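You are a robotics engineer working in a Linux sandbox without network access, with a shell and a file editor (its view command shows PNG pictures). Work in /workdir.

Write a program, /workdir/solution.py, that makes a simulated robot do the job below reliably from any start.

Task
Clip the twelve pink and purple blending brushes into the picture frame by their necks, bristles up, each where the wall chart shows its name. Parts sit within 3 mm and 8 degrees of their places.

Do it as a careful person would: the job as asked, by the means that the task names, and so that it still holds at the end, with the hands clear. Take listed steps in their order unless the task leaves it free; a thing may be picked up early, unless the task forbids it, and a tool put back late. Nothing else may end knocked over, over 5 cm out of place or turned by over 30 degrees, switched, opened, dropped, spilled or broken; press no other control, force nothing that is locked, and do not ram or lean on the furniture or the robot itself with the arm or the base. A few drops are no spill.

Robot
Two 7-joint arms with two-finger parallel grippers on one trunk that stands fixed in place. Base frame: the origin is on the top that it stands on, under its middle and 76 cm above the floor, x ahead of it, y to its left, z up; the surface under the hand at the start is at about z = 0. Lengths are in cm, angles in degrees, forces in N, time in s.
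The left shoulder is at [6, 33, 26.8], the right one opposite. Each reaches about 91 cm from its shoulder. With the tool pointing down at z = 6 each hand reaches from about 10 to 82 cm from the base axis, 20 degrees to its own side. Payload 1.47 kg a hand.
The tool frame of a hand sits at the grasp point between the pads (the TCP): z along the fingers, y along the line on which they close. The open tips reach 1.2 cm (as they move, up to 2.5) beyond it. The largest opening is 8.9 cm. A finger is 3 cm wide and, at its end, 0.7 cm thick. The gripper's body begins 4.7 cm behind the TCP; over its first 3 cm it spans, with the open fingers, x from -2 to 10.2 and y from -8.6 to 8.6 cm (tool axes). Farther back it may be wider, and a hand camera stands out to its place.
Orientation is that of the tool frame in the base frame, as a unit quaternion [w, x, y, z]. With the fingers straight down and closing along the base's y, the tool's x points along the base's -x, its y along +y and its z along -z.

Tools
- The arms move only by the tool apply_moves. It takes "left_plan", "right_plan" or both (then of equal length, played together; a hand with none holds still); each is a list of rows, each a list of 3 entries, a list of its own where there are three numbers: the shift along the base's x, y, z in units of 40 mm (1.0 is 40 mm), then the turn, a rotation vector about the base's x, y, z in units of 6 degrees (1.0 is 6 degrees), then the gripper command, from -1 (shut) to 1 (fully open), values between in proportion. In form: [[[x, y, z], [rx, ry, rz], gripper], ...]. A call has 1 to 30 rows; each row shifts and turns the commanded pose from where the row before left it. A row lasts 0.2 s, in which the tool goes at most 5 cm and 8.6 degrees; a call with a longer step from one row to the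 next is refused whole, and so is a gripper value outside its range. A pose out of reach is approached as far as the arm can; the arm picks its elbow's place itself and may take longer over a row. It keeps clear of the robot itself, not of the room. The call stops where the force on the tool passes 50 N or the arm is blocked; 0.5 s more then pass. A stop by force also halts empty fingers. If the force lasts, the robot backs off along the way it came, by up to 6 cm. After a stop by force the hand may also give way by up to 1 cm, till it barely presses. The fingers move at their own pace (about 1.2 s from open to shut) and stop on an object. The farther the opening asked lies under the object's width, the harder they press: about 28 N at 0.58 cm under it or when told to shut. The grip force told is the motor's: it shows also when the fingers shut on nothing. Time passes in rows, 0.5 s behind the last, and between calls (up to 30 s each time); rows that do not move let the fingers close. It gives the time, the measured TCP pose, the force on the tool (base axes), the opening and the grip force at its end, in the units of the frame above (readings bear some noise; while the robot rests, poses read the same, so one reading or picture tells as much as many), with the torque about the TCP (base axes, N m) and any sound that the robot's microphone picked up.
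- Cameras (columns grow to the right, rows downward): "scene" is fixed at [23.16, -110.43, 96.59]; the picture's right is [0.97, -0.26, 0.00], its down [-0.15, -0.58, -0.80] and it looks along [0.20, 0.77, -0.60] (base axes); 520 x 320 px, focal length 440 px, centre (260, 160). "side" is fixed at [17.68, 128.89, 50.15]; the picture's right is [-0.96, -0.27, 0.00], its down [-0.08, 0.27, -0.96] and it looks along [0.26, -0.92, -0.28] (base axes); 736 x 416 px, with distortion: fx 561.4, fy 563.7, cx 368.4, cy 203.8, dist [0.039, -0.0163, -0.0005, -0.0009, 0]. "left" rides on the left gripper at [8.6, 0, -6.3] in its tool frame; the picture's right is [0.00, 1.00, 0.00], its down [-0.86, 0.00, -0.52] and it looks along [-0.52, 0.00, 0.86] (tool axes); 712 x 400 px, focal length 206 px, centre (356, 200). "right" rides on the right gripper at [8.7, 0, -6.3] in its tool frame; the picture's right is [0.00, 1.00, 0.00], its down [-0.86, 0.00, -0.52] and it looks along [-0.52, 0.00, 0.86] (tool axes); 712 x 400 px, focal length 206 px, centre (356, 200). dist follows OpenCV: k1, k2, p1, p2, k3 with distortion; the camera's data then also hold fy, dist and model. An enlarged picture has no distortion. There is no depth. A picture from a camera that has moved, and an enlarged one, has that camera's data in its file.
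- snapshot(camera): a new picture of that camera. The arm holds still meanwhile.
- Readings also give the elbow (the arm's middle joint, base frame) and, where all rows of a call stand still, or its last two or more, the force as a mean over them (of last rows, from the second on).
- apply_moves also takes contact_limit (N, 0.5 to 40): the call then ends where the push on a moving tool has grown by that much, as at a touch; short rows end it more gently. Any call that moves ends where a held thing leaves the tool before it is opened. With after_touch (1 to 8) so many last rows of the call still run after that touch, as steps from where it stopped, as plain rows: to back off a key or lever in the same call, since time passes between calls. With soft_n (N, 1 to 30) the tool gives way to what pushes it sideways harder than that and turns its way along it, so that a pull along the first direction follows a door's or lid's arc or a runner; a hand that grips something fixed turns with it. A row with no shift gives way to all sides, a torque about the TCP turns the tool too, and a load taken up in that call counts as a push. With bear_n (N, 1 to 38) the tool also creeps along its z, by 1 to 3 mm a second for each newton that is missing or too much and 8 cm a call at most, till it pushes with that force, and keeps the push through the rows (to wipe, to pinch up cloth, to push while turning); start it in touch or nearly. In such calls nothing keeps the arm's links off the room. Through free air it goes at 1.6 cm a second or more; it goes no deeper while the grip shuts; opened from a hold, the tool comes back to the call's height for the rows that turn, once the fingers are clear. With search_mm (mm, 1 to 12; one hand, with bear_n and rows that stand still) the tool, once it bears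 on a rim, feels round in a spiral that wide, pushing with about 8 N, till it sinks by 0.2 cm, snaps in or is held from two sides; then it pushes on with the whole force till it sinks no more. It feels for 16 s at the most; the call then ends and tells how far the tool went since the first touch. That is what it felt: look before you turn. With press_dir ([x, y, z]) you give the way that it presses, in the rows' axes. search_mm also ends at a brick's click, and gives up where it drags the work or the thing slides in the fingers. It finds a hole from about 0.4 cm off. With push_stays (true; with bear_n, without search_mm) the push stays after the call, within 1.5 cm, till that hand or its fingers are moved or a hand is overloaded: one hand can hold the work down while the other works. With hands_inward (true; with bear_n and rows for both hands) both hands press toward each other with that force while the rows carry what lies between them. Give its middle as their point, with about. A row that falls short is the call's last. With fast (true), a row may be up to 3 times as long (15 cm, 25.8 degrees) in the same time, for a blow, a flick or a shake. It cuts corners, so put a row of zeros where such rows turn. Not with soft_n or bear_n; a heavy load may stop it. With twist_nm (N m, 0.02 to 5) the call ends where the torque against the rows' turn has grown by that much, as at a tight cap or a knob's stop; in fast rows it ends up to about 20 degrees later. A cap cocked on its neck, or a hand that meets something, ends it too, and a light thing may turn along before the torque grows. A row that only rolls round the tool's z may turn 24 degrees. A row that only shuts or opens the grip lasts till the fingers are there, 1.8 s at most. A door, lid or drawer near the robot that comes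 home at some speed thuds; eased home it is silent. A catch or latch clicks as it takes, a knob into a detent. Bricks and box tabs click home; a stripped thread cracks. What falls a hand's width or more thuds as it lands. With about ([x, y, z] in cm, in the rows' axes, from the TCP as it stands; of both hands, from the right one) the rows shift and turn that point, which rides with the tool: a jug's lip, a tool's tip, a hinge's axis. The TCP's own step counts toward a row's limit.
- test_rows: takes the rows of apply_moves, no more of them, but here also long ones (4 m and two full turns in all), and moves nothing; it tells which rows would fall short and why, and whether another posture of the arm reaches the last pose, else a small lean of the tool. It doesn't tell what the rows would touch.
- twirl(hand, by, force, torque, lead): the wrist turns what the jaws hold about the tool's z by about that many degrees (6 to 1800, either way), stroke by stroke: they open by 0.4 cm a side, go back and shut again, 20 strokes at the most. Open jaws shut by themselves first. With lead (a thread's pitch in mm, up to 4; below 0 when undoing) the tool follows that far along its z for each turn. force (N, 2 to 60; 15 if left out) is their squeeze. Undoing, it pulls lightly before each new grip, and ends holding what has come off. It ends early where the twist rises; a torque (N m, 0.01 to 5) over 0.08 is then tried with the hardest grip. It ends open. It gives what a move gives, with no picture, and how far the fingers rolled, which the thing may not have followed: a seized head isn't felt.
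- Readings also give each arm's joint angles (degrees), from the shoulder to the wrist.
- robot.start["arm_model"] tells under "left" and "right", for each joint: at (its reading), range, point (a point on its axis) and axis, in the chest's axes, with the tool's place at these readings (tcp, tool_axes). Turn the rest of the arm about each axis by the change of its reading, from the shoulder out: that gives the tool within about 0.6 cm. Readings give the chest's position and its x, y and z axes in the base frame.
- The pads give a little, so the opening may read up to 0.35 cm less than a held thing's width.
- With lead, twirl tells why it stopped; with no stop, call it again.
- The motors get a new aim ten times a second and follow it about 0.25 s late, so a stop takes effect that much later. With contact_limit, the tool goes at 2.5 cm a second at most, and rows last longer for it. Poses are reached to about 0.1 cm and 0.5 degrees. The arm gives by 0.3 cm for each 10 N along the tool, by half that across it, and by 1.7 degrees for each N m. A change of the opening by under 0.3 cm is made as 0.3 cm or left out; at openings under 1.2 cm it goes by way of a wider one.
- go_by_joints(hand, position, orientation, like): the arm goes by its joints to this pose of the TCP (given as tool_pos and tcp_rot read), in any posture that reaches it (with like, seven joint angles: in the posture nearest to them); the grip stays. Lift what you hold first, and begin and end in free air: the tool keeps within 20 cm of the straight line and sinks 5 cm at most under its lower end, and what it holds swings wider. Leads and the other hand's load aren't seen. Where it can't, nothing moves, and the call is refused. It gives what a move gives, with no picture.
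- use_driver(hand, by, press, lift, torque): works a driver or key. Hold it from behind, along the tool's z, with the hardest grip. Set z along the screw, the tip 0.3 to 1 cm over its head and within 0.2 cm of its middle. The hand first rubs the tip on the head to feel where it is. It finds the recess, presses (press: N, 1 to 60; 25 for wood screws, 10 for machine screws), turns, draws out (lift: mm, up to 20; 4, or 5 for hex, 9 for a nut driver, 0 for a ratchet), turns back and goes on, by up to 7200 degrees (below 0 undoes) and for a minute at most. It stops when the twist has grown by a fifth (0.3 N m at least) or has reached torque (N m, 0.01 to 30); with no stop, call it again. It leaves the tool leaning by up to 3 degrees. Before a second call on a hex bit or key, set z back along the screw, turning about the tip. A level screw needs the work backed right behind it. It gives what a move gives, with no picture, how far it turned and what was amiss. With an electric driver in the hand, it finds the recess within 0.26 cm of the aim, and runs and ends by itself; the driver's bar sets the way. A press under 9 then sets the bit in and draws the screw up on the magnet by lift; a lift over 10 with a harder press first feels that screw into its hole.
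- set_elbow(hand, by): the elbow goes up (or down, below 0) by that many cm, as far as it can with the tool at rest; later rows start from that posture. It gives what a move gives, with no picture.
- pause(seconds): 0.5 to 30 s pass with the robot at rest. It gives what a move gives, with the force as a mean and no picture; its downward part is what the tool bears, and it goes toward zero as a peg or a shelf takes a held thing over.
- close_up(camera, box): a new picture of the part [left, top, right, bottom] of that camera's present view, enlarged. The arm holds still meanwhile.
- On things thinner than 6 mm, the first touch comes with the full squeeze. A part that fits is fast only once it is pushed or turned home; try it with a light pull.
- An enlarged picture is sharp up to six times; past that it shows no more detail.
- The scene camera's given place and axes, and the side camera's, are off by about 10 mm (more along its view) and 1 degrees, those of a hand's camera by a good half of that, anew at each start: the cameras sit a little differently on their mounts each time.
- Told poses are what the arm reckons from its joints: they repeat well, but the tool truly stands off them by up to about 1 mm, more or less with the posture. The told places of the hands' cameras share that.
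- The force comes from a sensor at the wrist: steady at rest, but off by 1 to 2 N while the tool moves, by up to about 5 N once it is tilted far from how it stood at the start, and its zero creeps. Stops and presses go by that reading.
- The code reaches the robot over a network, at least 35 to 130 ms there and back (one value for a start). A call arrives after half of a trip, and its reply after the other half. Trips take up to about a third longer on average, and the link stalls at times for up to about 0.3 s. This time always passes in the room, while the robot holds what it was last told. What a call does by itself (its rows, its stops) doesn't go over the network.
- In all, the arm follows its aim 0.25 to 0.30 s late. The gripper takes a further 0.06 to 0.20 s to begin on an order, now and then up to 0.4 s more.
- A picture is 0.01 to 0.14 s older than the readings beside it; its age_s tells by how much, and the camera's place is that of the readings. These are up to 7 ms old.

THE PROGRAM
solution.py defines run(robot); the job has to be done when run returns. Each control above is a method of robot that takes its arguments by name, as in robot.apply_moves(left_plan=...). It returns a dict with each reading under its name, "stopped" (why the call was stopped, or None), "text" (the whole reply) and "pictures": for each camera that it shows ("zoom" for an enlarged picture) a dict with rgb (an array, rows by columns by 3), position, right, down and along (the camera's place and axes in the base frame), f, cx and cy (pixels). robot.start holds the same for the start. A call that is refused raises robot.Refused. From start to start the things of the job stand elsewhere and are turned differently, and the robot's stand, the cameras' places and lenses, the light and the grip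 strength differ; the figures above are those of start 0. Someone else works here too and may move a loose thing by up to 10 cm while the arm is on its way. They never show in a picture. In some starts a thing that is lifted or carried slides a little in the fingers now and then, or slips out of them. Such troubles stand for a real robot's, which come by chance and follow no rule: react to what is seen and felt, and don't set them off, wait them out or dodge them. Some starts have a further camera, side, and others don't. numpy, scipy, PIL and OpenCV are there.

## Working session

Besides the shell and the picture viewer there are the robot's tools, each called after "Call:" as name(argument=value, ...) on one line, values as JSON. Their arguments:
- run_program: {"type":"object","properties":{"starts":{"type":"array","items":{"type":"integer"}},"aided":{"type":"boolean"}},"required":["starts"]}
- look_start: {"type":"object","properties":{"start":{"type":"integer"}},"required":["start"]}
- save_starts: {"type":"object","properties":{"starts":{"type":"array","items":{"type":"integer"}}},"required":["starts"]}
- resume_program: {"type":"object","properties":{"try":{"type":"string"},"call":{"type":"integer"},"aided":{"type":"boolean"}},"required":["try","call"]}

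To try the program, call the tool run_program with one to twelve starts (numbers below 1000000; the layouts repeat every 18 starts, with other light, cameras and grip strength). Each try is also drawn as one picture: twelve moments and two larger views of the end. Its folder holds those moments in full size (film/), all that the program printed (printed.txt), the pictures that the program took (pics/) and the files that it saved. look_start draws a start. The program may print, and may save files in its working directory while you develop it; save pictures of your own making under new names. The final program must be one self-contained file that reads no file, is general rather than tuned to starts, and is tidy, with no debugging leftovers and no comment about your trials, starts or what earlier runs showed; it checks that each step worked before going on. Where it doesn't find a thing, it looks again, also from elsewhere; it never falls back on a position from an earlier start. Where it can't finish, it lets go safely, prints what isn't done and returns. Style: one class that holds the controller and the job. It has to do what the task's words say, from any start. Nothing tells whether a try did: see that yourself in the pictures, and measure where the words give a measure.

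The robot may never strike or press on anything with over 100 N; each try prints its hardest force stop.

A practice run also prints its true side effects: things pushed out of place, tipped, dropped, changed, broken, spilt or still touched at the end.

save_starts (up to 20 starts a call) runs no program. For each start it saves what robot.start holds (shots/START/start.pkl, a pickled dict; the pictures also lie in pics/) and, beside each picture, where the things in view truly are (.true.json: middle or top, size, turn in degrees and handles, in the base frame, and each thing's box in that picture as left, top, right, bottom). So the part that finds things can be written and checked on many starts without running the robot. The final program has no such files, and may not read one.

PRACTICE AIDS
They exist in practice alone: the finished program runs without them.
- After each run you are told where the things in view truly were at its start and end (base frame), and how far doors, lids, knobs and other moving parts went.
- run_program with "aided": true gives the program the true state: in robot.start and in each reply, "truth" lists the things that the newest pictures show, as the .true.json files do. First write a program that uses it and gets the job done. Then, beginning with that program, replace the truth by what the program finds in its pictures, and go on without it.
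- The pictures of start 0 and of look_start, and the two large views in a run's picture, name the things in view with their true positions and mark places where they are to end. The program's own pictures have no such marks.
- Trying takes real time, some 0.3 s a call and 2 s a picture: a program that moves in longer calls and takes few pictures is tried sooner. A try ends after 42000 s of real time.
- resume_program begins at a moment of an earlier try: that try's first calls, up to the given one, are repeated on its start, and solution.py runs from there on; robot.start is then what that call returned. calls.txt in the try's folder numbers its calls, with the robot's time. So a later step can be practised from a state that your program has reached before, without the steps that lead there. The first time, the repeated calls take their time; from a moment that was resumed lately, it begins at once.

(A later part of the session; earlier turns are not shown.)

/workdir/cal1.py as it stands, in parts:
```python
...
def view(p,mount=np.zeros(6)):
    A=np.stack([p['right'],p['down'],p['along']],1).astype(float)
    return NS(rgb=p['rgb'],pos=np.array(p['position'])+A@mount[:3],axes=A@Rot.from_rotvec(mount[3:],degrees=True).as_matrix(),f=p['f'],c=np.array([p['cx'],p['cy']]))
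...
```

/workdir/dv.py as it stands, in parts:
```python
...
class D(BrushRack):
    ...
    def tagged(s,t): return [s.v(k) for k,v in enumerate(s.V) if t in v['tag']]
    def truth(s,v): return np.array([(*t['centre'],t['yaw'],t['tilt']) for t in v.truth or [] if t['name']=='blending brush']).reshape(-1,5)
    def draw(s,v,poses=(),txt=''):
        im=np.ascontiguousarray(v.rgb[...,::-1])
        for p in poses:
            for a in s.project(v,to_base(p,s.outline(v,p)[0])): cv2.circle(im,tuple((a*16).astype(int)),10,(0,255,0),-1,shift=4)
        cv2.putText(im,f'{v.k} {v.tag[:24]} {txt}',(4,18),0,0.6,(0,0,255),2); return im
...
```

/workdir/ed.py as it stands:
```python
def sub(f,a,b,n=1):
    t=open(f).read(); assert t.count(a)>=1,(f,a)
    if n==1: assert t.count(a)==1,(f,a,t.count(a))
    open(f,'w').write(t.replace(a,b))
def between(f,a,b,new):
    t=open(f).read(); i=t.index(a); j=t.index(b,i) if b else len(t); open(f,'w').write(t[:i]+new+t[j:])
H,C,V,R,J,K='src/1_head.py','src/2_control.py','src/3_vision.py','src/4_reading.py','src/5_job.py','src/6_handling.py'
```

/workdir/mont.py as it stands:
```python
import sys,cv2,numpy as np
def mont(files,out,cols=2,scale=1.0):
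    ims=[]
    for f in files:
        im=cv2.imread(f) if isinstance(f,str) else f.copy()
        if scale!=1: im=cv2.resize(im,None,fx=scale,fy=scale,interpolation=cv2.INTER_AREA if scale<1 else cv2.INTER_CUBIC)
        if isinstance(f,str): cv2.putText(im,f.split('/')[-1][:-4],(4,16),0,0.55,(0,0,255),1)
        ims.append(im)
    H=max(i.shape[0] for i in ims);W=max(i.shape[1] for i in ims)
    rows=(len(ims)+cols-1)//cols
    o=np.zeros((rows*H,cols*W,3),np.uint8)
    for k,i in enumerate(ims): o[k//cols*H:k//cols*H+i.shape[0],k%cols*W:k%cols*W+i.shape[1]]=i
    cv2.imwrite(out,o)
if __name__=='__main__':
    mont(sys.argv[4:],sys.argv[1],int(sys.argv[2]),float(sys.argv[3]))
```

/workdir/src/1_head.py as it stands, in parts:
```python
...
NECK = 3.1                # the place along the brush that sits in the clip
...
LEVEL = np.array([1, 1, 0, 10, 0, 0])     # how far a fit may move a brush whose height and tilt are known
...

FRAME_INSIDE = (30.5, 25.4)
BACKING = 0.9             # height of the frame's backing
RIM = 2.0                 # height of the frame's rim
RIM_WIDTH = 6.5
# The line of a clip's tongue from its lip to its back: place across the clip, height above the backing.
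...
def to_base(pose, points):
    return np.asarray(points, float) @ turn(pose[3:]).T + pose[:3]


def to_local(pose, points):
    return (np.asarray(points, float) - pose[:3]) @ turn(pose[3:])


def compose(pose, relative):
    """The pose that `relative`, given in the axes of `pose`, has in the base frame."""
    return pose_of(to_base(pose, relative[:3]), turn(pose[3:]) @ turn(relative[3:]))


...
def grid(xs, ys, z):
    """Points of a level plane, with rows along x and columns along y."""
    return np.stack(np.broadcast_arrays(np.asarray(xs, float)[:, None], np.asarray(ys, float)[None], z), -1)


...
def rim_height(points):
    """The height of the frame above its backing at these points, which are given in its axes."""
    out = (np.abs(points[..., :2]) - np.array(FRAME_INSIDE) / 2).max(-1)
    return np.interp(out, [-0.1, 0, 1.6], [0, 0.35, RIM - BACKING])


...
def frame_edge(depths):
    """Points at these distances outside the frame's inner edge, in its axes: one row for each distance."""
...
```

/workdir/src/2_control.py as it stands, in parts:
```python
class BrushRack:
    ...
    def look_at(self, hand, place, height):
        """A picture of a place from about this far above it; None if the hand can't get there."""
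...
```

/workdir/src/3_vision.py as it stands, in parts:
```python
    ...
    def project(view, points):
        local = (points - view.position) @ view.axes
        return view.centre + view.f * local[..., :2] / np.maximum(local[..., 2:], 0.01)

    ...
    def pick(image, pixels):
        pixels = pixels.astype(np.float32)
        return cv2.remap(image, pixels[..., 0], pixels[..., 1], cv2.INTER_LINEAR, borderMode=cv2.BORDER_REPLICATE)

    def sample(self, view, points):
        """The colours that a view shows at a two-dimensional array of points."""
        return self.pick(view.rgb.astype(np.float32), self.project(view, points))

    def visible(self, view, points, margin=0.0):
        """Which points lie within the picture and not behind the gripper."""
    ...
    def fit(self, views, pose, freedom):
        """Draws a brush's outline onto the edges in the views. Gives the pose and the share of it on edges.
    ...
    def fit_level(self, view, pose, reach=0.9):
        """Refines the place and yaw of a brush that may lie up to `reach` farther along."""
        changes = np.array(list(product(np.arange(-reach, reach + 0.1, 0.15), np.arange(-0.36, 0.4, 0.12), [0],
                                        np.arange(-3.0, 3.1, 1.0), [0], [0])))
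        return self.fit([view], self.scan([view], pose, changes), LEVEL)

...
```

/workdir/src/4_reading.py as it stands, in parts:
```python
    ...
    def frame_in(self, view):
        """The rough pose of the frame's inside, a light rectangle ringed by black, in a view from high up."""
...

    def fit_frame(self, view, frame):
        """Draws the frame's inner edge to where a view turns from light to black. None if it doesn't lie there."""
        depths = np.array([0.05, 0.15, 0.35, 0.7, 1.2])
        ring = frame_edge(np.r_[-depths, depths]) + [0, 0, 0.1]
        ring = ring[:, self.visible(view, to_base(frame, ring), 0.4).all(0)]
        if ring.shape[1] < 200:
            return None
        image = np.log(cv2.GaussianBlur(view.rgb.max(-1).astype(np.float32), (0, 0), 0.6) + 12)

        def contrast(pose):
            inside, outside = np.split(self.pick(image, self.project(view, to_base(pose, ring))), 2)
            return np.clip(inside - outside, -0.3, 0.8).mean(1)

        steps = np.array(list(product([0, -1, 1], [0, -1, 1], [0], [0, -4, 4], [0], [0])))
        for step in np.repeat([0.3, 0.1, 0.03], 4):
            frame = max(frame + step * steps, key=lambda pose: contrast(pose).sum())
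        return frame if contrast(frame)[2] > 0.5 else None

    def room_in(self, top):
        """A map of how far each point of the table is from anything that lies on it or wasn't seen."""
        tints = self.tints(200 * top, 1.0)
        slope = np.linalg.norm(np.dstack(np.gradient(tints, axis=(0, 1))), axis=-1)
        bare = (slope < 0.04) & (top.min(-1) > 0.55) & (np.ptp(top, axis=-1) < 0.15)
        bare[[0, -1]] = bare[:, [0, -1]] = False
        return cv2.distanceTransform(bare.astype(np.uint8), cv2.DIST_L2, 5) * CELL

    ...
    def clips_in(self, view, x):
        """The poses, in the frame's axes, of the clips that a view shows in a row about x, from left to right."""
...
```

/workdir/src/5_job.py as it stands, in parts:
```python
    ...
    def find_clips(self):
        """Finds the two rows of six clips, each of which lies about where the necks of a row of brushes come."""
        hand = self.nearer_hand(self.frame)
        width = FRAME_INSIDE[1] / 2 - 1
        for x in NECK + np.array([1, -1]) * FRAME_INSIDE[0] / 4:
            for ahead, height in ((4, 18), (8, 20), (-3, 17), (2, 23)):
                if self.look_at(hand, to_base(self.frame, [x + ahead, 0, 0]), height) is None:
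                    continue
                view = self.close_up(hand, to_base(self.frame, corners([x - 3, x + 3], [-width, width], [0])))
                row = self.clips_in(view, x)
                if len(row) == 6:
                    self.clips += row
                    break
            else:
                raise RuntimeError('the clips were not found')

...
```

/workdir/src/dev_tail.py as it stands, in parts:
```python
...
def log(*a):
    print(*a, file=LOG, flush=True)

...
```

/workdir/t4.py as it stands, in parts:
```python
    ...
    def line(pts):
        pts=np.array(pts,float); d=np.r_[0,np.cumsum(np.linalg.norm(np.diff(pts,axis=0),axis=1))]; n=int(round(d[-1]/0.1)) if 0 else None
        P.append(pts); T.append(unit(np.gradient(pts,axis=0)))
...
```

```bash
cd /workdir; python - <<'E'
from ed import *
between(R,"    def fit_frame(self, view, frame):","    def room_in",'''    def fit_frame(self, view, frame):
        """Draws the frame's inner edge to where a view turns from light to black. None if it doesn't lie there."""
        image = np.log(cv2.GaussianBlur(view.rgb.max(-1).astype(np.float32), (0, 0), 0.6) + 12)
        edge, beyond = frame_edge([0, 1])
        normals, depths = beyond - edge, np.linspace(-2, 2, 81)
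        rows = np.c_[normals[:, :2], np.radians(np.cross(edge, normals)[:, 2])]
        for reach in (1.2, 0.6, 0.3):
            from_outside = ((to_local(frame, view.position) - edge) * normals).sum(1) > 0
            lines = to_base(frame, edge[:, None] + normals[:, None] * depths[:, None])
            lines[from_outside, :, 2] += LIP
            shades = self.pick(image, self.project(view, lines))
            dark = np.maximum(shades, shades[:, :20].mean(1, keepdims=True) - 1.0)
            step = cv2.filter2D(dark, -1, np.r_[1:9, 0, -8:0][None] / 36) * (np.abs(depths) < reach)
            clear = (step.max(1) > 0.5) & self.visible(view, lines[:, 20::20], 0.4).all(1)
            if min(clear[:100].sum(), clear[100:200].sum()) < 15:
                return None
            offsets = depths[step.argmax(1)][clear]
            x, y, yaw = least_squares(lambda change: np.r_[rows[clear] @ change - offsets, 0.1 * change], np.zeros(3),
                                      loss='cauchy', f_scale=reach / 4).x
            frame = compose(frame, np.array([x, y, 0, yaw, 0, 0]))
        return frame if np.median(np.abs(offsets)) < 0.2 else None

''')
sub(H,"RIM = 2.0                 # height of the frame's rim\n","LIP = 0.35                # height of the rim's inner edge above the backing\nRIM = 2.0                 # height of the frame's rim\n")
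sub(H,"[0, 0.35, RIM - BACKING]","[0, LIP, RIM - BACKING]")
E
cat > t9.py <<'E'
from dv import *
for run in ['018_start38','018_start39','019_start55','019_start57','019_start58','019_start65']:
    s=D(run); print(run,'old rel', np.array(s.clips)[[0,5,6,11]][:,:2].ravel())
    print('  ',[ (lambda f: f if f is None else f[[0,1,3]].round(2).tolist())(s.fit_frame(v,s.frame_in(v))) for v in s.tagged('find_frame')[:4]])
    f0=s.fit_frame(s.v(14),s.v(15).frame)
    for k in range(15,20):
        v=s.v(k)
        if 'look_at<find_clips' in v.tag:
            f=s.fit_frame(v,f0)
            if f is None: print('  none'); continue
            s.frame=f; z=s.v(k+1); x=NECK+(1 if k==15 else -1)*FRAME_INSIDE[0]/4
            c=np.array(s.clips_in(z,x))
            print('   ',k,f[[0,1,3]],len(c),c[[0,-1]][:,:2].ravel())
E
python t9.py
```

```text
018_start38 old rel [ 11.    10.02  10.89 -10.7   -4.36   9.06  -4.41 -10.1 ]
   [None, None, [45.25, 4.14, 0.78]]Traceback (most recent call last):
  File "/workdir/t9.py", line 9, in <module>
    f=s.fit_frame(v,f0)
  File "src", line 750, in fit_frame
  File "src", line 97, in to_local
TypeError: 'NoneType' object is not subscriptable
```

```bash
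cd /workdir; cat > t10.py <<'E'
from dv import *
ims=[]
for run,ks in [('018_start38',(14,15,17)),('019_start57',(14,15,17))]:
    s=D(run)
    for k in ks:
        v=s.v(k); f=s.v(15).frame
        im=s.draw(v)
        for a in s.project(v,to_base(f,frame_edge([0])[0][::5])): cv2.circle(im,tuple((a*16).astype(int)),14,(0,255,0),-1,shift=4)
        ims.append(im)
        if k==14:
            edge,beyond=frame_edge([0,1]); n=beyond-edge
            for i in (50,150,250,350): print(s.sample(v,to_base(f,edge[i]+n[i]*np.arange(-2,2.1,0.25)[:,None])[None])[0].max(-1).astype(int))
mont(ims,'tmp/m.png',3,0.8)
E
python t10.py
```

```text
[169 165 162 156 147 146 126  47  44  54  42  47  98  61  57  14  15]
[186 186 183 185 179 175 174 174  91  83 112 103  68  83  87  34  25]
[179 183 180 185 179 173 167 166 118  34  42  47  39  40  44  38  49]
[180 188 191 190 182 176 174 169 101  34  36  35  37  40  39  46  67]
[186 187 182 179 170 160 148 134 123 115  75  55  51  62  24  31 120]
[172 170 165 162 132  67  90 139  79  69  95  34   9  17  23  33  33]
[171 182 175 178 180 174 174 170 126  37  53  49  43  43  40  46  49]
[173 179 180 178 170 167 160 160 110  35  35  37  31  41  48  42  69]
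```

View /workdir/tmp/m.png

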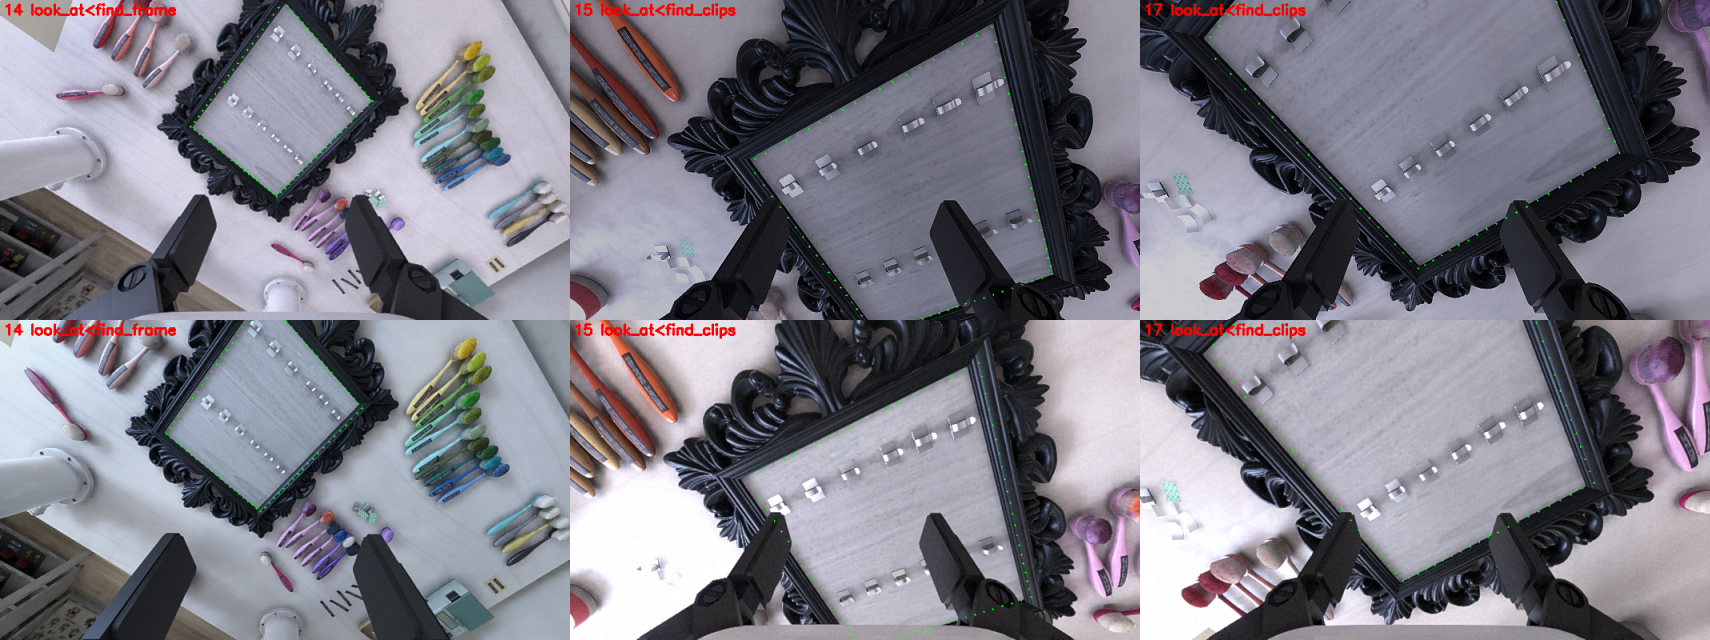

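```bash
cd /workdir; cat > t10.py <<'E'
from dv import *
for run in ['018_start38','018_start39','019_start55','019_start57','019_start58','019_start65']:
    s=D(run)
    for k in (14,15,17):
        v=s.v(k); f=s.v(15).frame
        edge,beyond=frame_edge([0,1]); n=beyond-edge; d=np.linspace(-2,2,161)
        L=to_base(f,edge[:,None]+n[:,None]*d[:,None]); P=np.log(s.sample(v,L).max(-1)+12)
        vis=s.visible(v,L[:,::40],0.4).all(1)
        st=cv2.filter2D(P,-1,np.r_[np.ones(6),0,-np.ones(6)][None]/6)
        first=(st>0.3)&(st>=np.roll(st,-1,1))&(st>=np.roll(st,1,1))&(d>-1.5)
        off=d[first.argmax(1)]; ok=vis&first.any(1)
        o=[]
        for e in range(4):
            m=ok[100*e:100*e+100]; t=np.linspace(-1,1,100)[m]
            if m.sum()<15: o.append(np.nan); continue
            o.append(least_squares(lambda p:p[0]+p[1]*t-off[100*e:100*e+100][m],[np.median(off[100*e:100*e+100][m]),0],loss='cauchy',f_scale=0.08).x[0])
        o=np.array(o); print(run,k,o,'width',round(25.4+o[0]+o[1],2),'len',round(30.5+o[2]+o[3],2),'centre',f[:2]+[(o[2]-o[3])/2,(o[0]-o[1])/2], 'right edge',round(f[1]-12.7-o[1],2))
E
python t10.py
```

```text
018_start38 14 [-0.38 -0.06  0.08  0.09] width 24.96 len 30.67 centre [44.86  4.07] right edge -8.41
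018_start38 15 [-0.41  0.16  0.28   nan] width 25.15 len nan centre [ nan 3.95] right edge -8.63
018_start38 17 [-0.41  0.05   nan -0.13] width 25.04 len nan centre [nan  4.] right edge -8.52
018_start39 14 [-0.46  0.01  0.06  0.07] width 24.95 len 30.63 centre [45.07  8.97] right edge -3.51
018_start39 15 [-0.35  0.09 -0.04   nan] width 25.15 len nan centre [ nan 8.98] right edge -3.59
018_start39 17 [-0.38  0.08   nan  0.31] width 25.1 len nan centre [ nan 8.97] right edge -3.58
019_start55 14 [-0.03 -0.3   0.16  0.12] width 25.07 len 30.78 centre [45.05 14.1 ] right edge 1.57
019_start55 15 [-0.17 -0.14  0.06   nan] width 25.09 len nan centre [  nan 13.95] right edge 1.41
019_start55 17 [-0.21 -0.23   nan  0.1 ] width 24.96 len nan centre [  nan 13.98] right edge 1.5
019_start57 14 [ 0.52 -0.94  0.08  0.08] width 24.98 len 30.66 centre [45.03  9.  ] right edge -3.49
019_start57 15 [ 0.63 -0.97  0.16   nan] width 25.07 len nan centre [ nan 9.07] right edge -3.46
019_start57 17 [ 0.51 -0.91   nan  0.02] width 25.0 len nan centre [ nan 8.98] right edge -3.52
019_start58 14 [ 0.04 -0.5   0.05  0.08] width 24.94 len 30.63 centre [45.02  3.94] right edge -8.53
019_start58 15 [ 0.21 -0.63  0.12   nan] width 24.98 len nan centre [ nan 4.09] right edge -8.4
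019_start58 17 [ 0.14 -0.59   nan  0.07] width 24.95 len nan centre [ nan 4.03] right edge -8.44
019_start65 14 [-0.21 -0.13  0.12  0.19] width 25.07 len 30.81 centre [39.86 -0.97] right edge -13.5
019_start65 15 [-0.16 -0.13  0.22   nan] width 25.1 len nan centre [  nan -0.95] right edge -13.5
019_start65 17 [-0.34 -0.16  0.12 -0.06] width 24.9 len 30.56 centre [39.99 -1.02] right edge -13.47
```

```bash
cd /workdir; python - <<'E'
from ed import *
between(R,"    def fit_frame(self, view, frame):","    def room_in",'''    def fit_frame(self, view, frame):
        """Draws the frame's inner edge to where a view first turns dark. None if it doesn't lie there."""
        image = np.log(view.rgb.max(-1).astype(np.float32) + 12)
        edge, beyond = frame_edge([0, 1])
        normals, depths = beyond - edge, np.linspace(-1.5, 1.5, 121)
        rows = np.c_[normals[:, :2], np.radians(np.cross(edge, normals)[:, 2])]
        for reach in (1.2, 0.6, 0.4):
            lines = to_base(frame, edge[:, None] + normals[:, None] * depths[:, None])
            drop = cv2.filter2D(self.pick(image, self.project(view, lines)), -1, np.sign(np.r_[6:-7:-1])[None] / 6)
            crest = (drop > 0.3) & (drop >= np.roll(drop, 1, 1)) & (drop >= np.roll(drop, -1, 1)) & (abs(depths) < reach)
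            clear = crest.any(1) & self.visible(view, lines[:, ::30], 0.4).all(1)
            if min(clear[:100].sum(), clear[100:200].sum()) < 15:
                return None
            offsets = depths[crest.argmax(1)][clear]
            x, y, yaw = least_squares(lambda change: np.r_[rows[clear] @ change - offsets, 0.1 * change], np.zeros(3),
                                      loss='cauchy', f_scale=reach / 4).x
            frame = compose(frame, np.array([x, y, 0, yaw, 0, 0]))
        return frame if np.median(np.abs(offsets)) < 0.2 else None

''')
sub(H,"LIP = 0.35                # height of the rim's inner edge above the backing\n","")
sub(H,"[-0.1, 0, 1.6], [0, LIP, RIM - BACKING]","[-0.05, 0, 1.75], [0, 0.28, RIM - BACKING]")
sub(H,"FRAME_INSIDE = (30.5, 25.4)","FRAME_INSIDE = (30.6, 25.0)")
sub(J,'''                if self.look_at(hand, to_base(self.frame, [x + ahead, 0, 0]), height) is None:
                    continue
''','''                view = self.look_at(hand, to_base(self.frame, [x + ahead, 0, 0]), height)
                frame = self.fit_frame(view, self.frame) if view else None
                if frame is None:
                    continue
                self.frame = frame
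''')
E
python t9.py
echo 55; cut -c1-190 runs/019_start55/log.txt | awk '/FILL 2 /,/FILL 6 /' | head -6; echo 58;  cut -c1-190 runs/019_start58/log.txt | awk '/FILL 5 /,/FILL 7 /' | head -24; echo 54; cut -c1-190 runs/019_start54/log.txt | awk '/FILL 0 /,/FILL 1 /' | head -16; echo 57; cut -c1-190 runs/019_start57/log.txt | grep -v "   true" | awk '/FILL 5 /,/FILL 7 /' | head -8
```

```text
018_start38 old rel [ 11.    10.02  10.89 -10.7   -4.36   9.06  -4.41 -10.1 ]
   [[44.87, 4.07, -0.02], [44.92, 4.11, -0.0], [45.25, 4.32, 0.86]]
    15 [45.09  3.93  0.14] 6 [ 10.77  10.34  10.69 -10.38]
    17 [45.06  3.99  0.1 ] 6 [-4.57  9.3  -4.59 -9.88]
018_start39 old rel [ 10.63  10.04  10.55 -10.64  -4.72   9.08  -4.73 -10.1 ]
   [[45.08, 8.97, 0.1], [45.07, 8.99, 0.1], [45.04, 9.19, 0.49]]
    15 [44.97  8.96  0.17] 6 [ 10.71  10.3   10.67 -10.38]
    17 [44.83  8.96  0.22] 6 [-4.47  9.32 -4.49 -9.86]
019_start55 old rel [ 10.9   10.1   10.51 -10.6   -4.48   9.32  -4.81  -9.82]
   [[45.01, 14.1, 0.03], [45.03, 14.12, 0.04], [45.25, 14.2, 0.25], [45.49, 14.5, 0.33]]
    15 [45.04 13.93  0.01] 6 [ 10.73  10.3   10.67 -10.4 ]
    17 [44.99 13.96 -0.14] 6 [-4.61  9.24 -4.57 -9.88]
019_start57 old rel [10.83 11.02 10.81 -9.6  -4.55  9.94 -4.52 -9.18]
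   [[45.03, 9.01, 0.04], [45.02, 8.98, 0.02], [45.2, 9.1, 0.33], [45.47, 9.33, 0.46]]
    15 [45.14  9.06  0.14] 6 [ 10.75  10.22  10.67 -10.42]
    17 [45.07  8.96  0.08] 6 [-4.57  9.26 -4.57 -9.86]
019_start58 old rel [10.83 10.52 10.8  -9.94 -4.53  9.58 -4.51 -9.48]
   [[45.02, 3.94, -0.15], [45.02, 3.95, -0.09], [45.22, 4.14, 0.26], [45.12, 4.46, 0.18]]
    15 [45.11  4.1  -0.01] 6 [ 10.77  10.08  10.71 -10.4 ]
    17 [45.   4.  -0.2] 6 [-4.51  9.24 -4.47 -9.82]
019_start65 old rel [ 10.94  10.24  10.86 -10.42  -4.42   9.16  -4.45  -9.9 ]
   [[39.86, -0.97, -0.19], [39.86, -1.03, -0.18], [40.02, -0.93, 0.05]]
    15 [40.07 -0.93 -0.19] 6 [ 10.77  10.26  10.71 -10.4 ]
    17 [40.   -0.99 -0.16] 6 [-4.53  9.22 -4.55 -9.84]
55
230s [1073] v57 FILL 2 True frame [45.17 14.27  0.9   0.    0.    0.  ]
  264s v60 TROUBLE the fingers did not get the brush
   286s v65 take left [ 25.52  48.51   0.58 253.37  -0.     0.  ] (-3.5, 180, 0) op 1.84 q 0.8
         true take [  25.4   48.4    1.2 -107.     0. ] seen-true [ 0.12  0.11 -0.    0.37]
      sight [-0.08 -2.99  3.01  0.47] frame+ [0.16 0.42] held [  -3.54   -0.01   -2.09 -179.83   -0.02   -0.16] op 1.84 F [0.0, 0.0, -0.7] Fh [-1.4, -1.4, 16.6] q [0.62 0.48]
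         true  [37.7 20.9  5.1 -1.   0. ] seen-true [-0.05 -0.    0.01  0.37]
58
496s [3461] v101 FILL 5 False frame [45.41  3.87  0.9   0.12  0.    0.  ]
   541s v104 take right [ 19.58 -26.12   0.58 271.25  -0.     0.  ] (-6.0, 180, 0) op 1.89 q 0.7
         true take [ 19.6 -26.2   1.2 -89.    0. ] seen-true [-0.02  0.08 -0.    0.25]
560s [3654] v104 lay_down(right, 0.00) -> None
   586s v106 take right [ 13.97 -17.97   0.58 269.83  -0.     0.  ] (-3.5, 180, 0) op 1.84 q 0.8
         true take [ 14.  -18.1   1.2 -90.    0. ] seen-true [-0.03  0.13 -0.   -0.17]
      sight [-0.57 -1.97  3.01  0.37] frame+ [ 0.5  -0.46] held [ -3.49  -0.01  -2.1  179.92   0.08   0.24] op 1.84 F [-0.1, 0.6, 0.0] Fh [-0.7, 0.9, 17.2] q [0.6  0.39]
         true  [38.   7.9  5.1 -2.   3. ] seen-true [-0.2  -0.02  0.02  0.09]
      tip -0.08 F [-0.1, 0.1, 0.5] tool [ 34.9    9.95   4.24 178.51   0.35   0.34] q [ 173.  -65. -102.  112.  -71.   71.  100.]
      sight [-0.05 -1.83  0.12  0.56] frame+ [0.02 0.  ] held [ -3.49  -0.04  -2.09 179.65   0.     0.24] op 1.84 F [0.1, 0.8, 1.3] Fh [-0.7, 1.6, 17.2] q [0.7 0.6]
         true  [38.5  8.   2.2 -1.   3. ] seen-true [-0.16 -0.    0.02 -0.72]
      sight [ 0.15 -0.48 -0.08 -1.06] frame+ [-0.02  0.06] held [ -3.49   0.03  -2.09 178.61   0.02   0.24] op 1.84 F [-0.3, -4.8, 3.5] Fh [-0.6, 1.3, 17.3] q [0.42 0.66]
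         true  [38.7  9.5  2.1 -3.   4. ] seen-true [-0.12 -0.   -0.08 -0.34]
      sight [-0.17  0.23 -0.02  0.77] frame+ [ 0.   -0.04] held [ -3.49   0.02  -2.09 178.61   0.02   0.24] op 1.84 F [-0.8, -2.2, -1.2] Fh [-0.6, 1.0, 17.2] q [0.47 0.58]
         true  [38.4 10.1  2.2 -1.   3. ] seen-true [-0.1  -0.03 -0.1  -0.51]
      sight [ 0.02  0.14 -0.01  0.92] frame+ [ 0.   -0.02] held [ -3.49   0.05  -2.09 178.64   0.02   0.24] op 1.84 F [-1.2, 1.4, -3.4] Fh [-1.0, 1.5, 17.6] q [0.43 0.6 ]
         true  [38.6 10.   2.2 -1.   3. ] seen-true [-0.12 -0.06 -0.09 -0.36]
      sight [0.26 0.13 0.   1.04] frame+ [0. 0.] held [ -3.49   0.05  -2.09 178.64   0.02   0.24] op 2.51 F [0.4, 0.2, 0.0] Fh [-0.7, 1.3, 17.0] q [0.62 0.82]
         true  [38.7  9.9  2.1 -1.   0. ] seen-true [ 0.01  0.01  0.   -0.24]
  655s v112 TROUBLE the brush does not sit in its place
   700s v115 take left [38.91  9.92  1.48 -1.36 -0.   -0.  ] (-3.5, 180, 0) op 1.89 q 0.65
         true take [38.8  9.9  2.1 -1.   0. ] seen-true [ 0.11  0.02 -0.   -0.36]
      sight [ 0.26  0.11 -0.    0.89] frame+ [0.1  0.06] held [  -3.46   -0.09   -2.03 -179.73    0.23   -0.12] op 1.89 F [-0.6, 0.2, 0.1] Fh [-4.8, -4.7, 18.1] q [0.45 0.5 ]
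         true  [38.8  9.9  2.1 -1.   0. ] seen-true [ 0.11  0.03 -0.   -0.11]
54
134s [538] v42 FILL 0 True frame [45.02  4.23  0.9   0.12  0.    0.  ]
   145s v44 take left [37.78 31.71  0.58  7.39  0.    0.  ] (-3.0, 180, 0) op 1.92 q 0.51
         true take [37.8 31.9  1.2  7.   0. ] seen-true [-0.02 -0.19  0.    0.39]
      sight [-0.1  -2.77  3.01 -0.63] frame+ [0.12 0.1 ] held [ -2.99   0.02  -2.17 179.57   0.09   0.35] op 1.92 F [-0.3, 0.0, 0.2] Fh [-4.9, -2.0, 18.0] q [0.51 0.36]
         true  [52.7  7.3  5.1  1.   0. ] seen-true [-0.01 -0.07  0.01 -0.51]
      tip -3.29 F [-0.7, 0.1, 1.2] tool [  49.78   10.07    3.97 -178.4     0.22    0.35] q [ 151.  -41. -120.  120.  -49.   48.   62.]
      sight [-0.33 -1.83  0.08 -0.19] frame+ [0. 0.] held [ -2.68   0.02  -2.01 179.66  -3.2    0.35] op 1.92 F [-0.2, 0.0, 0.4] Fh [-5.0, -2.2, 17.9] q [0.46 0.17]
         true  [52.8  8.2  2.2  1.   0. ] seen-true [-0.36 -0.07 -0.02 -0.07]
      sight [ 0.11  0.05 -0.01 -0.31] frame+ [-0.04  0.02] held [ -2.68   0.04  -2.01 179.54  -3.2    0.35] op 1.92 F [-0.3, -0.1, 0.8] Fh [-3.7, -1.2, 17.0] q [0.4  0.32]
         true  [53.2 10.1  2.2  1.   1. ] seen-true [-0.39 -0.05 -0.1  -0.19]
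      sight [ 0.26 -0.09  0.   -0.44] frame+ [0.04 0.02] held [ -2.68   0.04  -2.01 179.54  -3.2    0.35] op 2.64 F [-0.1, -0.3, 0.2] Fh [-3.8, -1.6, 17.1] q [0.54 0.43]
         true  [53.2 10.1  2.1  1.   0. ] seen-true [-0.21 -0.16  0.   -0.32]
  164s v48 TROUBLE the brush does not sit in its place
   202s v51 take left [53.29  9.96  1.48  0.8   0.    0.  ] (-3.5, 180, 0) op 1.88 q 0.37
         true take [53.3 10.1  2.1  1.   0. ] seen-true [-0.01 -0.14  0.   -0.2 ]
      sight [ 0.41 -0.09 -0.   -0.2 ] frame+ [0.12 0.02] held [  -3.49    0.01   -2.09 -179.49   -0.12    0.11] op 1.88 F [-0.4, -0.3, 0.5] Fh [-6.8, -2.0, 17.4] q [0.41 0.29]
57
505s [3434] v89 FILL 5 False frame [45.48  8.46  0.9   0.52  0.    0.  ]
516s [3475] v89 lay_down(right) -> None
   558s v92 take right [ 19.52 -19.36   0.58  74.02  -0.    -0.  ] (0.0, 180, 0) op 1.4 q 0.78
574s [3636] v92 lay_down(right, 0.00) -> None
   597s v94 take right [ 13.98 -15.96   0.58 270.42  -0.     0.  ] (-3.5, 180, 0) op 1.84 q 0.71
  642s v94 TROUBLE the hand did not get above the clip
652s [4381] v94 lay_down(right) -> None
   671s v96 take right [ 15.94  -1.86   0.58 300.09  -0.    -0.  ] (-3.5, 180, 0) op 1.84 q 0.73
```

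```bash
cd /workdir; cat > st.py <<'E'
import re,sys,glob,numpy as np
np.set_printoptions(suppress=True,precision=2,linewidth=200)
def arr(t): return np.array([float(x) for x in t.split()])
for f in sorted(sum([glob.glob(f'runs/{a}*/log.txt') for a in sys.argv[1:]],[])):
    L=open(f).read().split('\n'); rows={'left':[],'right':[]}; prev=None
    for i,l in enumerate(L):
        m=re.search(r'take (left|right) ',l)
        if m:
            hand=m.group(1); m=re.search(r'seen-true \[(.*?)\]',L[i+1]); tk=arr(m.group(1))[0] if m else np.nan
        m=re.search(r'sight \[(.*?)\].* op ([\d.]+) ',l)
        if m:
            e=arr(m.group(1)); t=re.search(r'seen-true \[(.*?)\]',L[i+1]); t=arr(t.group(1)) if t else np.full(4,np.nan)
            if float(m.group(2))>2.3 and prev is not None and abs(e[1])<0.5: rows[hand].append([tk,prev[0][0],prev[1][0],e[0],t[0],e[1],t[1]])
            prev=(e,t)
    for h,r in rows.items():
        if r:
            r=np.array(r); print(f[5:-8],h,len(r),'take-err,inhand,err,after,err,across,err mean',r.mean(0),'sd',r.std(0))
E
python st.py 018 019; grep -h "^mount" runs/019*/log.txt | cut -c1-150
```

```text
018_start38 left 2 take-err,inhand,err,after,err,across,err mean [ 0.02  0.06 -0.06  0.16  0.11  0.15  0.03] sd [0.05 0.02 0.08 0.07 0.02 0.11 0.01]
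018_start38 right 1 take-err,inhand,err,after,err,across,err mean [-0.14 -0.08 -0.1   0.02 -0.09 -0.1   0.04] sd [0. 0. 0. 0. 0. 0. 0.]
018_start39 left 1 take-err,inhand,err,after,err,across,err mean [ 0.   -0.02 -0.04  0.09 -0.01 -0.08 -0.22] sd [0. 0. 0. 0. 0. 0. 0.]
018_start39 right 1 take-err,inhand,err,after,err,across,err mean [ 0.13  0.03  0.1  -0.08 -0.01  0.09 -0.04] sd [0. 0. 0. 0. 0. 0. 0.]
019_start20 left 4 take-err,inhand,err,after,err,across,err mean [ 0.06  0.01  0.09  0.02  0.08 -0.   -0.16] sd [0.07 0.03 0.05 0.1  0.11 0.01 0.02]
019_start20 right 2 take-err,inhand,err,after,err,across,err mean [ 0.11 -0.02  0.04 -0.01  0.04 -0.05  0.04] sd [0.07 0.02 0.02 0.07 0.05 0.03 0.01]
019_start54 left 5 take-err,inhand,err,after,err,across,err mean [-0.01  0.02 -0.1   0.01 -0.1   0.01 -0.16] sd [0.05 0.05 0.15 0.14 0.12 0.07 0.01]
019_start55 left 4 take-err,inhand,err,after,err,across,err mean [ 0.11 -0.05  0.03 -0.01  0.03  0.03 -0.07] sd [0.07 0.03 0.09 0.07 0.12 0.05 0.03]
019_start55 right 8 take-err,inhand,err,after,err,across,err mean [ 0.05 -0.02  0.03 -0.05 -0.01 -0.02 -0.  ] sd [0.08 0.04 0.07 0.08 0.12 0.04 0.03]
019_start56 left 4 take-err,inhand,err,after,err,across,err mean [-0.11  0.01 -0.14  0.   -0.14  0.06  0.04] sd [0.08 0.04 0.06 0.1  0.13 0.06 0.01]
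019_start56 right 4 take-err,inhand,err,after,err,across,err mean [ 0.01 -0.03 -0.05 -0.01 -0.08 -0.09 -0.03] sd [0.02 0.07 0.04 0.11 0.1  0.06 0.02]
019_start57 left 4 take-err,inhand,err,after,err,across,err mean [-0.01  0.01  0.12  0.03  0.07  0.02 -0.03] sd [0.03 0.04 0.09 0.1  0.12 0.07 0.05]
019_start57 right 6 take-err,inhand,err,after,err,across,err mean [ 0.03 -0.05 -0.05 -0.01 -0.06 -0.05 -0.05] sd [0.05 0.04 0.04 0.06 0.08 0.06 0.03]
019_start58 left 5 take-err,inhand,err,after,err,across,err mean [ 0.08 -0.02  0.01  0.11  0.08 -0.05 -0.08] sd [0.05 0.04 0.09 0.03 0.1  0.06 0.02]
019_start58 right 7 take-err,inhand,err,after,err,across,err mean [ 0.02 -0.01 -0.01 -0.02 -0.05 -0.02 -0.01] sd [0.04 0.06 0.06 0.13 0.06 0.07 0.03]
019_start59 left 4 take-err,inhand,err,after,err,across,err mean [ 0.    0.01  0.04  0.   -0.03  0.03 -0.08] sd [0.04 0.06 0.05 0.08 0.1  0.08 0.03]
019_start59 right 3 take-err,inhand,err,after,err,across,err mean [ 0.13  0.    0.13 -0.07  0.1  -0.06  0.04] sd [0.1  0.04 0.08 0.02 0.09 0.02 0.02]
019_start65 left 3 take-err,inhand,err,after,err,across,err mean [-0.17  0.03 -0.1   0.03 -0.09 -0.03 -0.1 ] sd [0.04 0.05 0.02 0.09 0.09 0.04 0.04]
mount {'left': array([ 0.06, -0.08, -0.92, -1.02,  0.56, -0.17]), 'right': array([-0.02, -0.45, -0.72,  0.11,  0.22,  0.28])} frame [46.37 14.44  0.9 
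mount {'left': array([-0.03,  0.26, -0.06, -0.03,  0.01, -0.11]), 'right': array([ 0.53, -0.22,  1.97,  0.44,  0.35, -0.49])} frame [45.94  8.65  0.9 
mount {'left': array([ 0.23,  0.04,  0.34, -0.74, -0.22, -0.32]), 'right': array([-0.44, -0.15, -0.51, -0.86, -0.18,  0.26])} frame [46.43  3.89  0.9 
mount {'left': array([-0.09, -0.19, -1.62, -1.11, -0.18,  0.26]), 'right': array([-0.12, -0.25,  0.04,  0.42,  0.05,  0.31])} frame [40.06 -1.17  0.9 
```

```bash
cd /workdir; cat > t11.py <<'E'
from dv import *
ims=[]
for run in ['019_start55','019_start58']:
    s=D(run)
    for v in s.tagged('sight'):
        if v.carried is not None: continue
        t=s.truth(v); k=np.linalg.norm(t[:,:2]-v.tool[:2],axis=1).argmin()
        p0=np.r_[t[k,:2],1.48,t[k,3],0,0]
        r=[s.fit([v],p0+[d,0,0,0,0,0],LEVEL) for d in (-0.25,0,0.25)]+[s.fit_level(v,p0)]
        print(run[-2:],v.k,v.hand,p0[:2],np.array([(x[0]-p0)[0] for x in r]),np.array([x[1] for x in r]))
        if len(ims)<6: ims.append(s.draw(v,[r[1][0]]))
mont(ims,'tmp/m.png',3,0.85)
E
python t11.py
```

```text
55 42 left [52.6 24.4] [-0.05  0.07  0.08  0.08] [0.62 0.6  0.58 0.59]
55 50 left [52.8 20.2] [-0.1   0.04  0.08  0.04] [0.43 0.47 0.47 0.48]
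55 57 left [52.8 15.8] [-0.12  0.12  0.15  0.12] [0.64 0.57 0.57 0.57]
55 69 left [37.8 24. ] [-0.15 -0.15  0.13 -0.15] [0.72 0.72 0.65 0.73]
55 78 right [53.4 11.5] [-0.01 -0.01  0.26 -0.01] [0.56 0.56 0.34 0.56]
55 84 right [53.3  8. ] [-0.01  0.16  0.16  0.15] [0.54 0.55 0.55 0.55]
55 90 right [53.2  4.4] [-0.08  0.06  0.12  0.1 ] [0.66 0.61 0.58 0.59]
55 97 right [38.6 20. ] [-0.1  -0.09  0.08  0.11] [0.7  0.72 0.72 0.72]
55 103 right [38.5 16. ] [-0.09 -0.1   0.13  0.12] [0.55 0.55 0.49 0.5 ]
55 111 right [38.6 12.1] [-0.1  -0.09  0.12  0.12] [0.69 0.69 0.67 0.67]
55 117 right [38.8  8.4] [-0.14 -0.14 -0.01 -0.14] [0.73 0.72 0.74 0.72]
55 123 right [38.5  4.8] [-0.11 -0.12  0.03 -0.1 ] [0.58 0.58 0.52 0.58]
58 45 left [52.7 14.6] [0.01 0.02 0.15 0.16] [0.68 0.7  0.66 0.68]
58 51 left [52.7 10.1] [-0.    0.01  0.17  0.18] [0.6  0.59 0.62 0.63]
58 69 left [53.   5.7] [-0.01 -0.01  0.03 -0.  ] [0.67 0.68 0.59 0.67]
58 76 left [37.8 13.6] [-0.05 -0.06  0.15 -0.06] [0.65 0.65 0.52 0.65]
58 85 right [53.2  1.3] [-0.08 -0.08 -0.06 -0.08] [0.67 0.67 0.68 0.66]
58 91 right [53.1 -2.2] [-0.01  0.03  0.06  0.01] [0.56 0.56 0.54 0.56]
58 97 right [53.2 -7. ] [-0.06  0.08  0.1   0.08] [0.54 0.7  0.68 0.69]
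58 112 right [38.7  9.9] [0.02 0.02 0.05 0.02] [0.83 0.83 0.8  0.82]
58 118 left [38.5  9.9] [-0.08 -0.08  0.18  0.17] [0.66 0.64 0.76 0.79]
58 135 right [38.9  5.9] [-0.13 -0.12  0.06  0.04] [0.46 0.48 0.45 0.4 ]
58 143 right [39.  2.] [-0.05 -0.05  0.12  0.12] [0.74 0.75 0.72 0.72]
58 149 right [39.1 -1.8] [-0.08 -0.09 -0.06 -0.09] [0.82 0.81 0.83 0.81]
58 155 right [38.7 -5.4] [-0.1  -0.1  -0.12 -0.1 ] [0.59 0.58 0.58 0.58]
```

View /workdir/tmp/m.png

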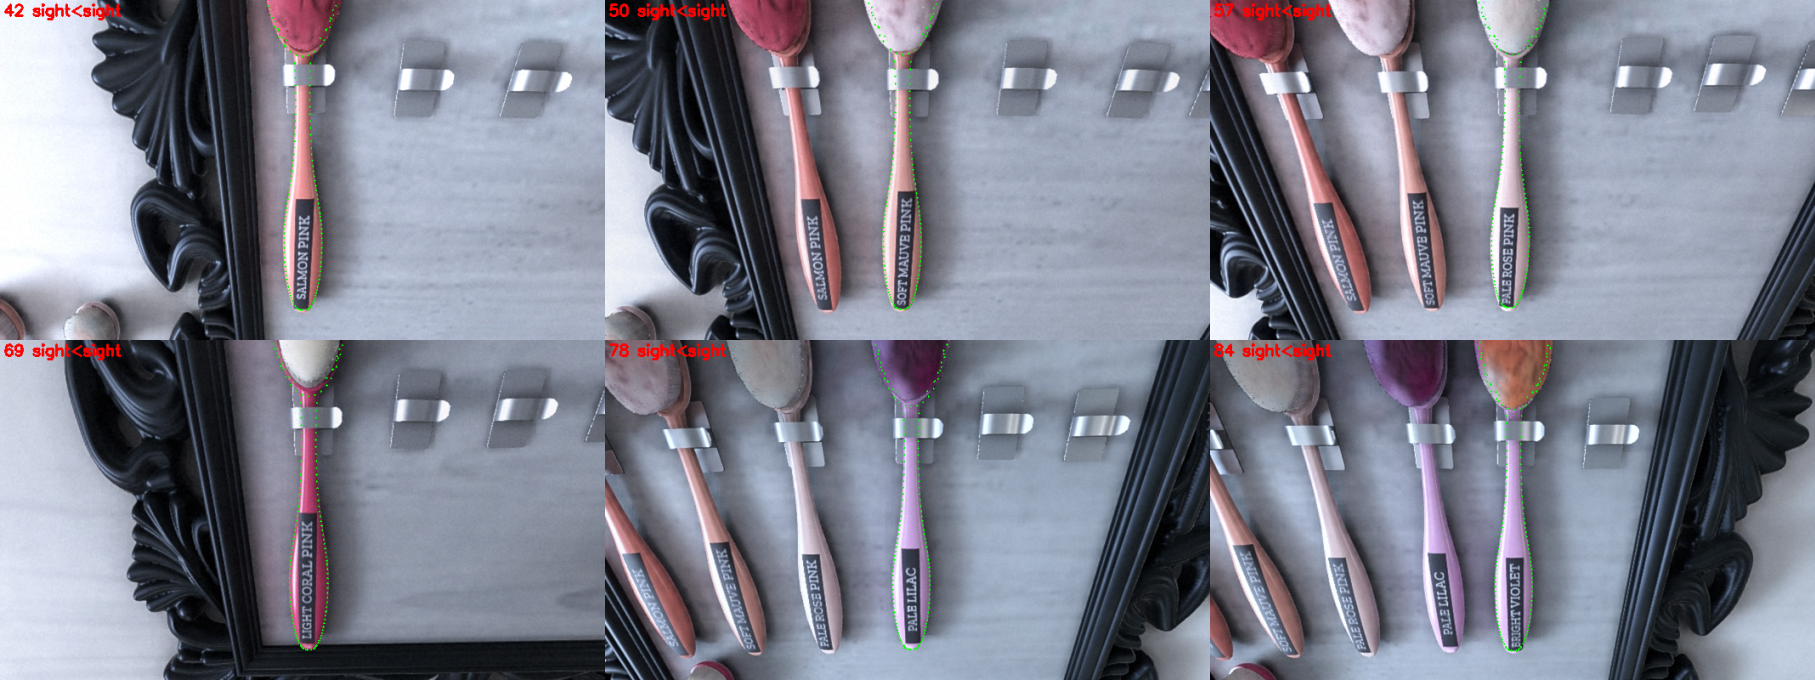

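```bash
cd /workdir; cat > t11.py <<'E'
from dv import *
out={}
for run in ['019_start55','019_start58','019_start57','019_start65','018_start38']:
    s=D(run); s.frame=None
    for tag in ('sight','take'):
        R=[]
        for v in s.tagged(tag):
            if v.carried is not None: continue
            t=s.truth(v)
            if not len(t): continue
            aim=to_base(v.tool,[-3.5,0,-7.5]); 
            d=np.array([np.abs(to_local(np.r_[q[:3],q[3],0,0],aim)[:2]*[0.2,1]).sum() for q in t]); k=d.argmin()
            if d[k]>1.6 or t[k,4]>3: continue
            p0=np.r_[t[k,:2],t[k,2]-0.62,t[k,3],0,0]
            r=[s.fit([v],compose(p0,np.array([d,0,0,0,0,0])),LEVEL) for d in (-0.15,0.15)]+[s.fit_level(v,p0)]
            R.append([to_local(p0,x[0][:3])[0] for x in r]+[r[2][1],v.hand=='left'])
        R=np.array(R)
        for h in (0,1):
            m=R[:,4]==h
            if m.sum()>1: print(run[-2:],tag,'RL'[h],m.sum(),R[m,:4].mean(0),R[m,:3].std(0),'spread',np.ptp(R[m,:3],axis=1).mean().round(2))
E
python t11.py; cp src/3_vision.py tmp/3_old.py; python - <<'E'
from ed import *
between(V,"                pinker_inside =","                points, normals = np.array([points",'''                strength = np.linalg.norm(slope, axis=-1)
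                crest = (strength > np.roll(strength, 1, 1)) & (strength >= np.roll(strength, -1, 1))
                pinker_outside = (slope @ [0.5, -1, 0.5] > 0) & (points[:, :1] < 3.7)       # as at the label's edge
                merit = crest * strength / (strength + 1) * np.exp(-1.5 * steps ** 2) * (np.abs(steps) < 1)
                merit *= np.where(pinker_outside, 0.15, 1)
''')
E
echo; python t11.py
```

```text
55 sight R 8 [-0.08  0.06  0.04  0.61] [0.05 0.08 0.1 ] spread 0.14
55 sight L 4 [-0.1   0.11  0.02  0.59] [0.04 0.05 0.11] spread 0.22
55 take R 10 [0.02 0.07 0.04 0.67] [0.07 0.08 0.08] spread 0.05
55 take L 6 [-0.03  0.04  0.03  0.65] [0.08 0.11 0.12] spread 0.12
58 sight R 7 [-0.06  0.01 -0.01  0.65] [0.05 0.09 0.07] spread 0.07
58 sight L 5 [-0.03  0.09  0.09  0.68] [0.04 0.1  0.1 ] spread 0.12
58 take R 12 [0.   0.02 0.   0.66] [0.07 0.06 0.06] spread 0.03
58 take L 6 [0.01 0.06 0.07 0.71] [0.05 0.06 0.07] spread 0.08
57 sight R 6 [-0.12  0.02 -0.1   0.66] [0.05 0.04 0.07] spread 0.14
57 sight L 4 [-0.04  0.14  0.12  0.6 ] [0.09 0.06 0.06] spread 0.18
57 take R 16 [-0.    0.02  0.01  0.7 ] [0.07 0.07 0.07] spread 0.03
57 take L 4 [-0.05  0.02  0.02  0.7 ] [0.04 0.04 0.04] spread 0.07
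65 sight L 3 [-0.09 -0.01 -0.13  0.57] [0.08 0.03 0.1 ] spread 0.13
65 take L 4 [-0.08  0.01 -0.17  0.66] [0.11 0.05 0.13] spread 0.18
38 sight L 2 [-0.07  0.11  0.11  0.57] [0.02 0.01 0.01] spread 0.18
38 take R 2 [-0.09  0.02 -0.1   0.56] [0.07 0.1  0.07] spread 0.12
38 take L 3 [-0.03  0.11  0.11  0.72] [0.02 0.01 0.01] spread 0.14

55 sight R 8 [-0.05 -0.01 -0.01  0.61] [0.08 0.1  0.1 ] spread 0.05
55 sight L 4 [-0.08  0.    0.01  0.59] [0.05 0.11 0.12] spread 0.1
55 take R 10 [-0.    0.01  0.    0.66] [0.08 0.08 0.08] spread 0.02
55 take L 6 [-0.04 -0.02 -0.01  0.64] [0.07 0.1  0.1 ] spread 0.04
58 sight R 7 [-0.03 -0.02 -0.03  0.67] [0.05 0.06 0.06] spread 0.02
58 sight L 5 [-0.03 -0.    0.01  0.66] [0.04 0.06 0.1 ] spread 0.06
58 take R 12 [ 0.    0.01 -0.    0.66] [0.06 0.07 0.06] spread 0.01
58 take L 6 [0.01 0.04 0.04 0.71] [0.05 0.08 0.07] spread 0.03
57 sight R 6 [-0.1  -0.03 -0.04  0.63] [0.12 0.11 0.09] spread 0.08
57 sight L 4 [-0.    0.06  0.03  0.57] [0.1  0.12 0.14] spread 0.07
57 take R 16 [0.   0.01 0.   0.69] [0.07 0.08 0.08] spread 0.01
57 take L 4 [-0.03  0.02 -0.    0.69] [0.02 0.05 0.03] spread 0.07
65 sight L 3 [-0.04 -0.05 -0.15  0.53] [0.12 0.09 0.1 ] spread 0.12
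65 take L 4 [-0.13 -0.06 -0.13  0.65] [0.07 0.07 0.08] spread 0.07
38 sight L 2 [-0.07  0.08  0.08  0.58] [0.02 0.03 0.03] spread 0.16
38 take R 2 [-0.1   0.05 -0.11  0.54] [0.08 0.14 0.07] spread 0.16
38 take L 3 [-0.01  0.1   0.1   0.69] [0.03 0.   0.  ] spread 0.11
```

```bash
cd /workdir; cat > t12.py <<'E'
from dv import *
ims=[]
for run in ['019_start55','019_start57','019_start65','018_start38']:
    s=D(run); s.frame=None
    for v in s.tagged('sight'):
        if v.carried is not None: continue
        t=s.truth(v); k=np.linalg.norm(t[:,:2]-v.tool[:2],axis=1).argmin()
        p0=np.r_[t[k,:2],1.48,t[k,3],0,0]
        r=[s.fit([v],p0+[d,0,0,0,0,0],LEVEL)[0] for d in (-0.15,0.15)]
        g=to_base(r[0],grid(np.arange(-5.8,-8.2,-0.012),np.arange(1.1,-1.1,-0.012),0.1))
        im=np.ascontiguousarray(s.sample(v,g)[...,::-1]).astype(np.uint8)
        for p,c in zip(r,((0,255,0),(0,0,255))):
            y=int((-5.8-to_local(r[0],to_base(p,[-7.4,0,0.1]))[0])/0.012); cv2.line(im,(0,y),(50,y),c,1)
        cv2.putText(im,f'{run[-2:]} {(r[0]-p0)[0]:.2f} {(r[1]-p0)[0]:.2f}',(2,14),0,0.45,(0,255,255),1)
        ims.append(im)
n=len(ims)//9*9
cv2.imwrite('tmp/m.png',np.vstack([np.hstack(ims[i:i+9]) for i in range(0,n,9)]))
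E
python t12.py
```

```text
(no output)
```

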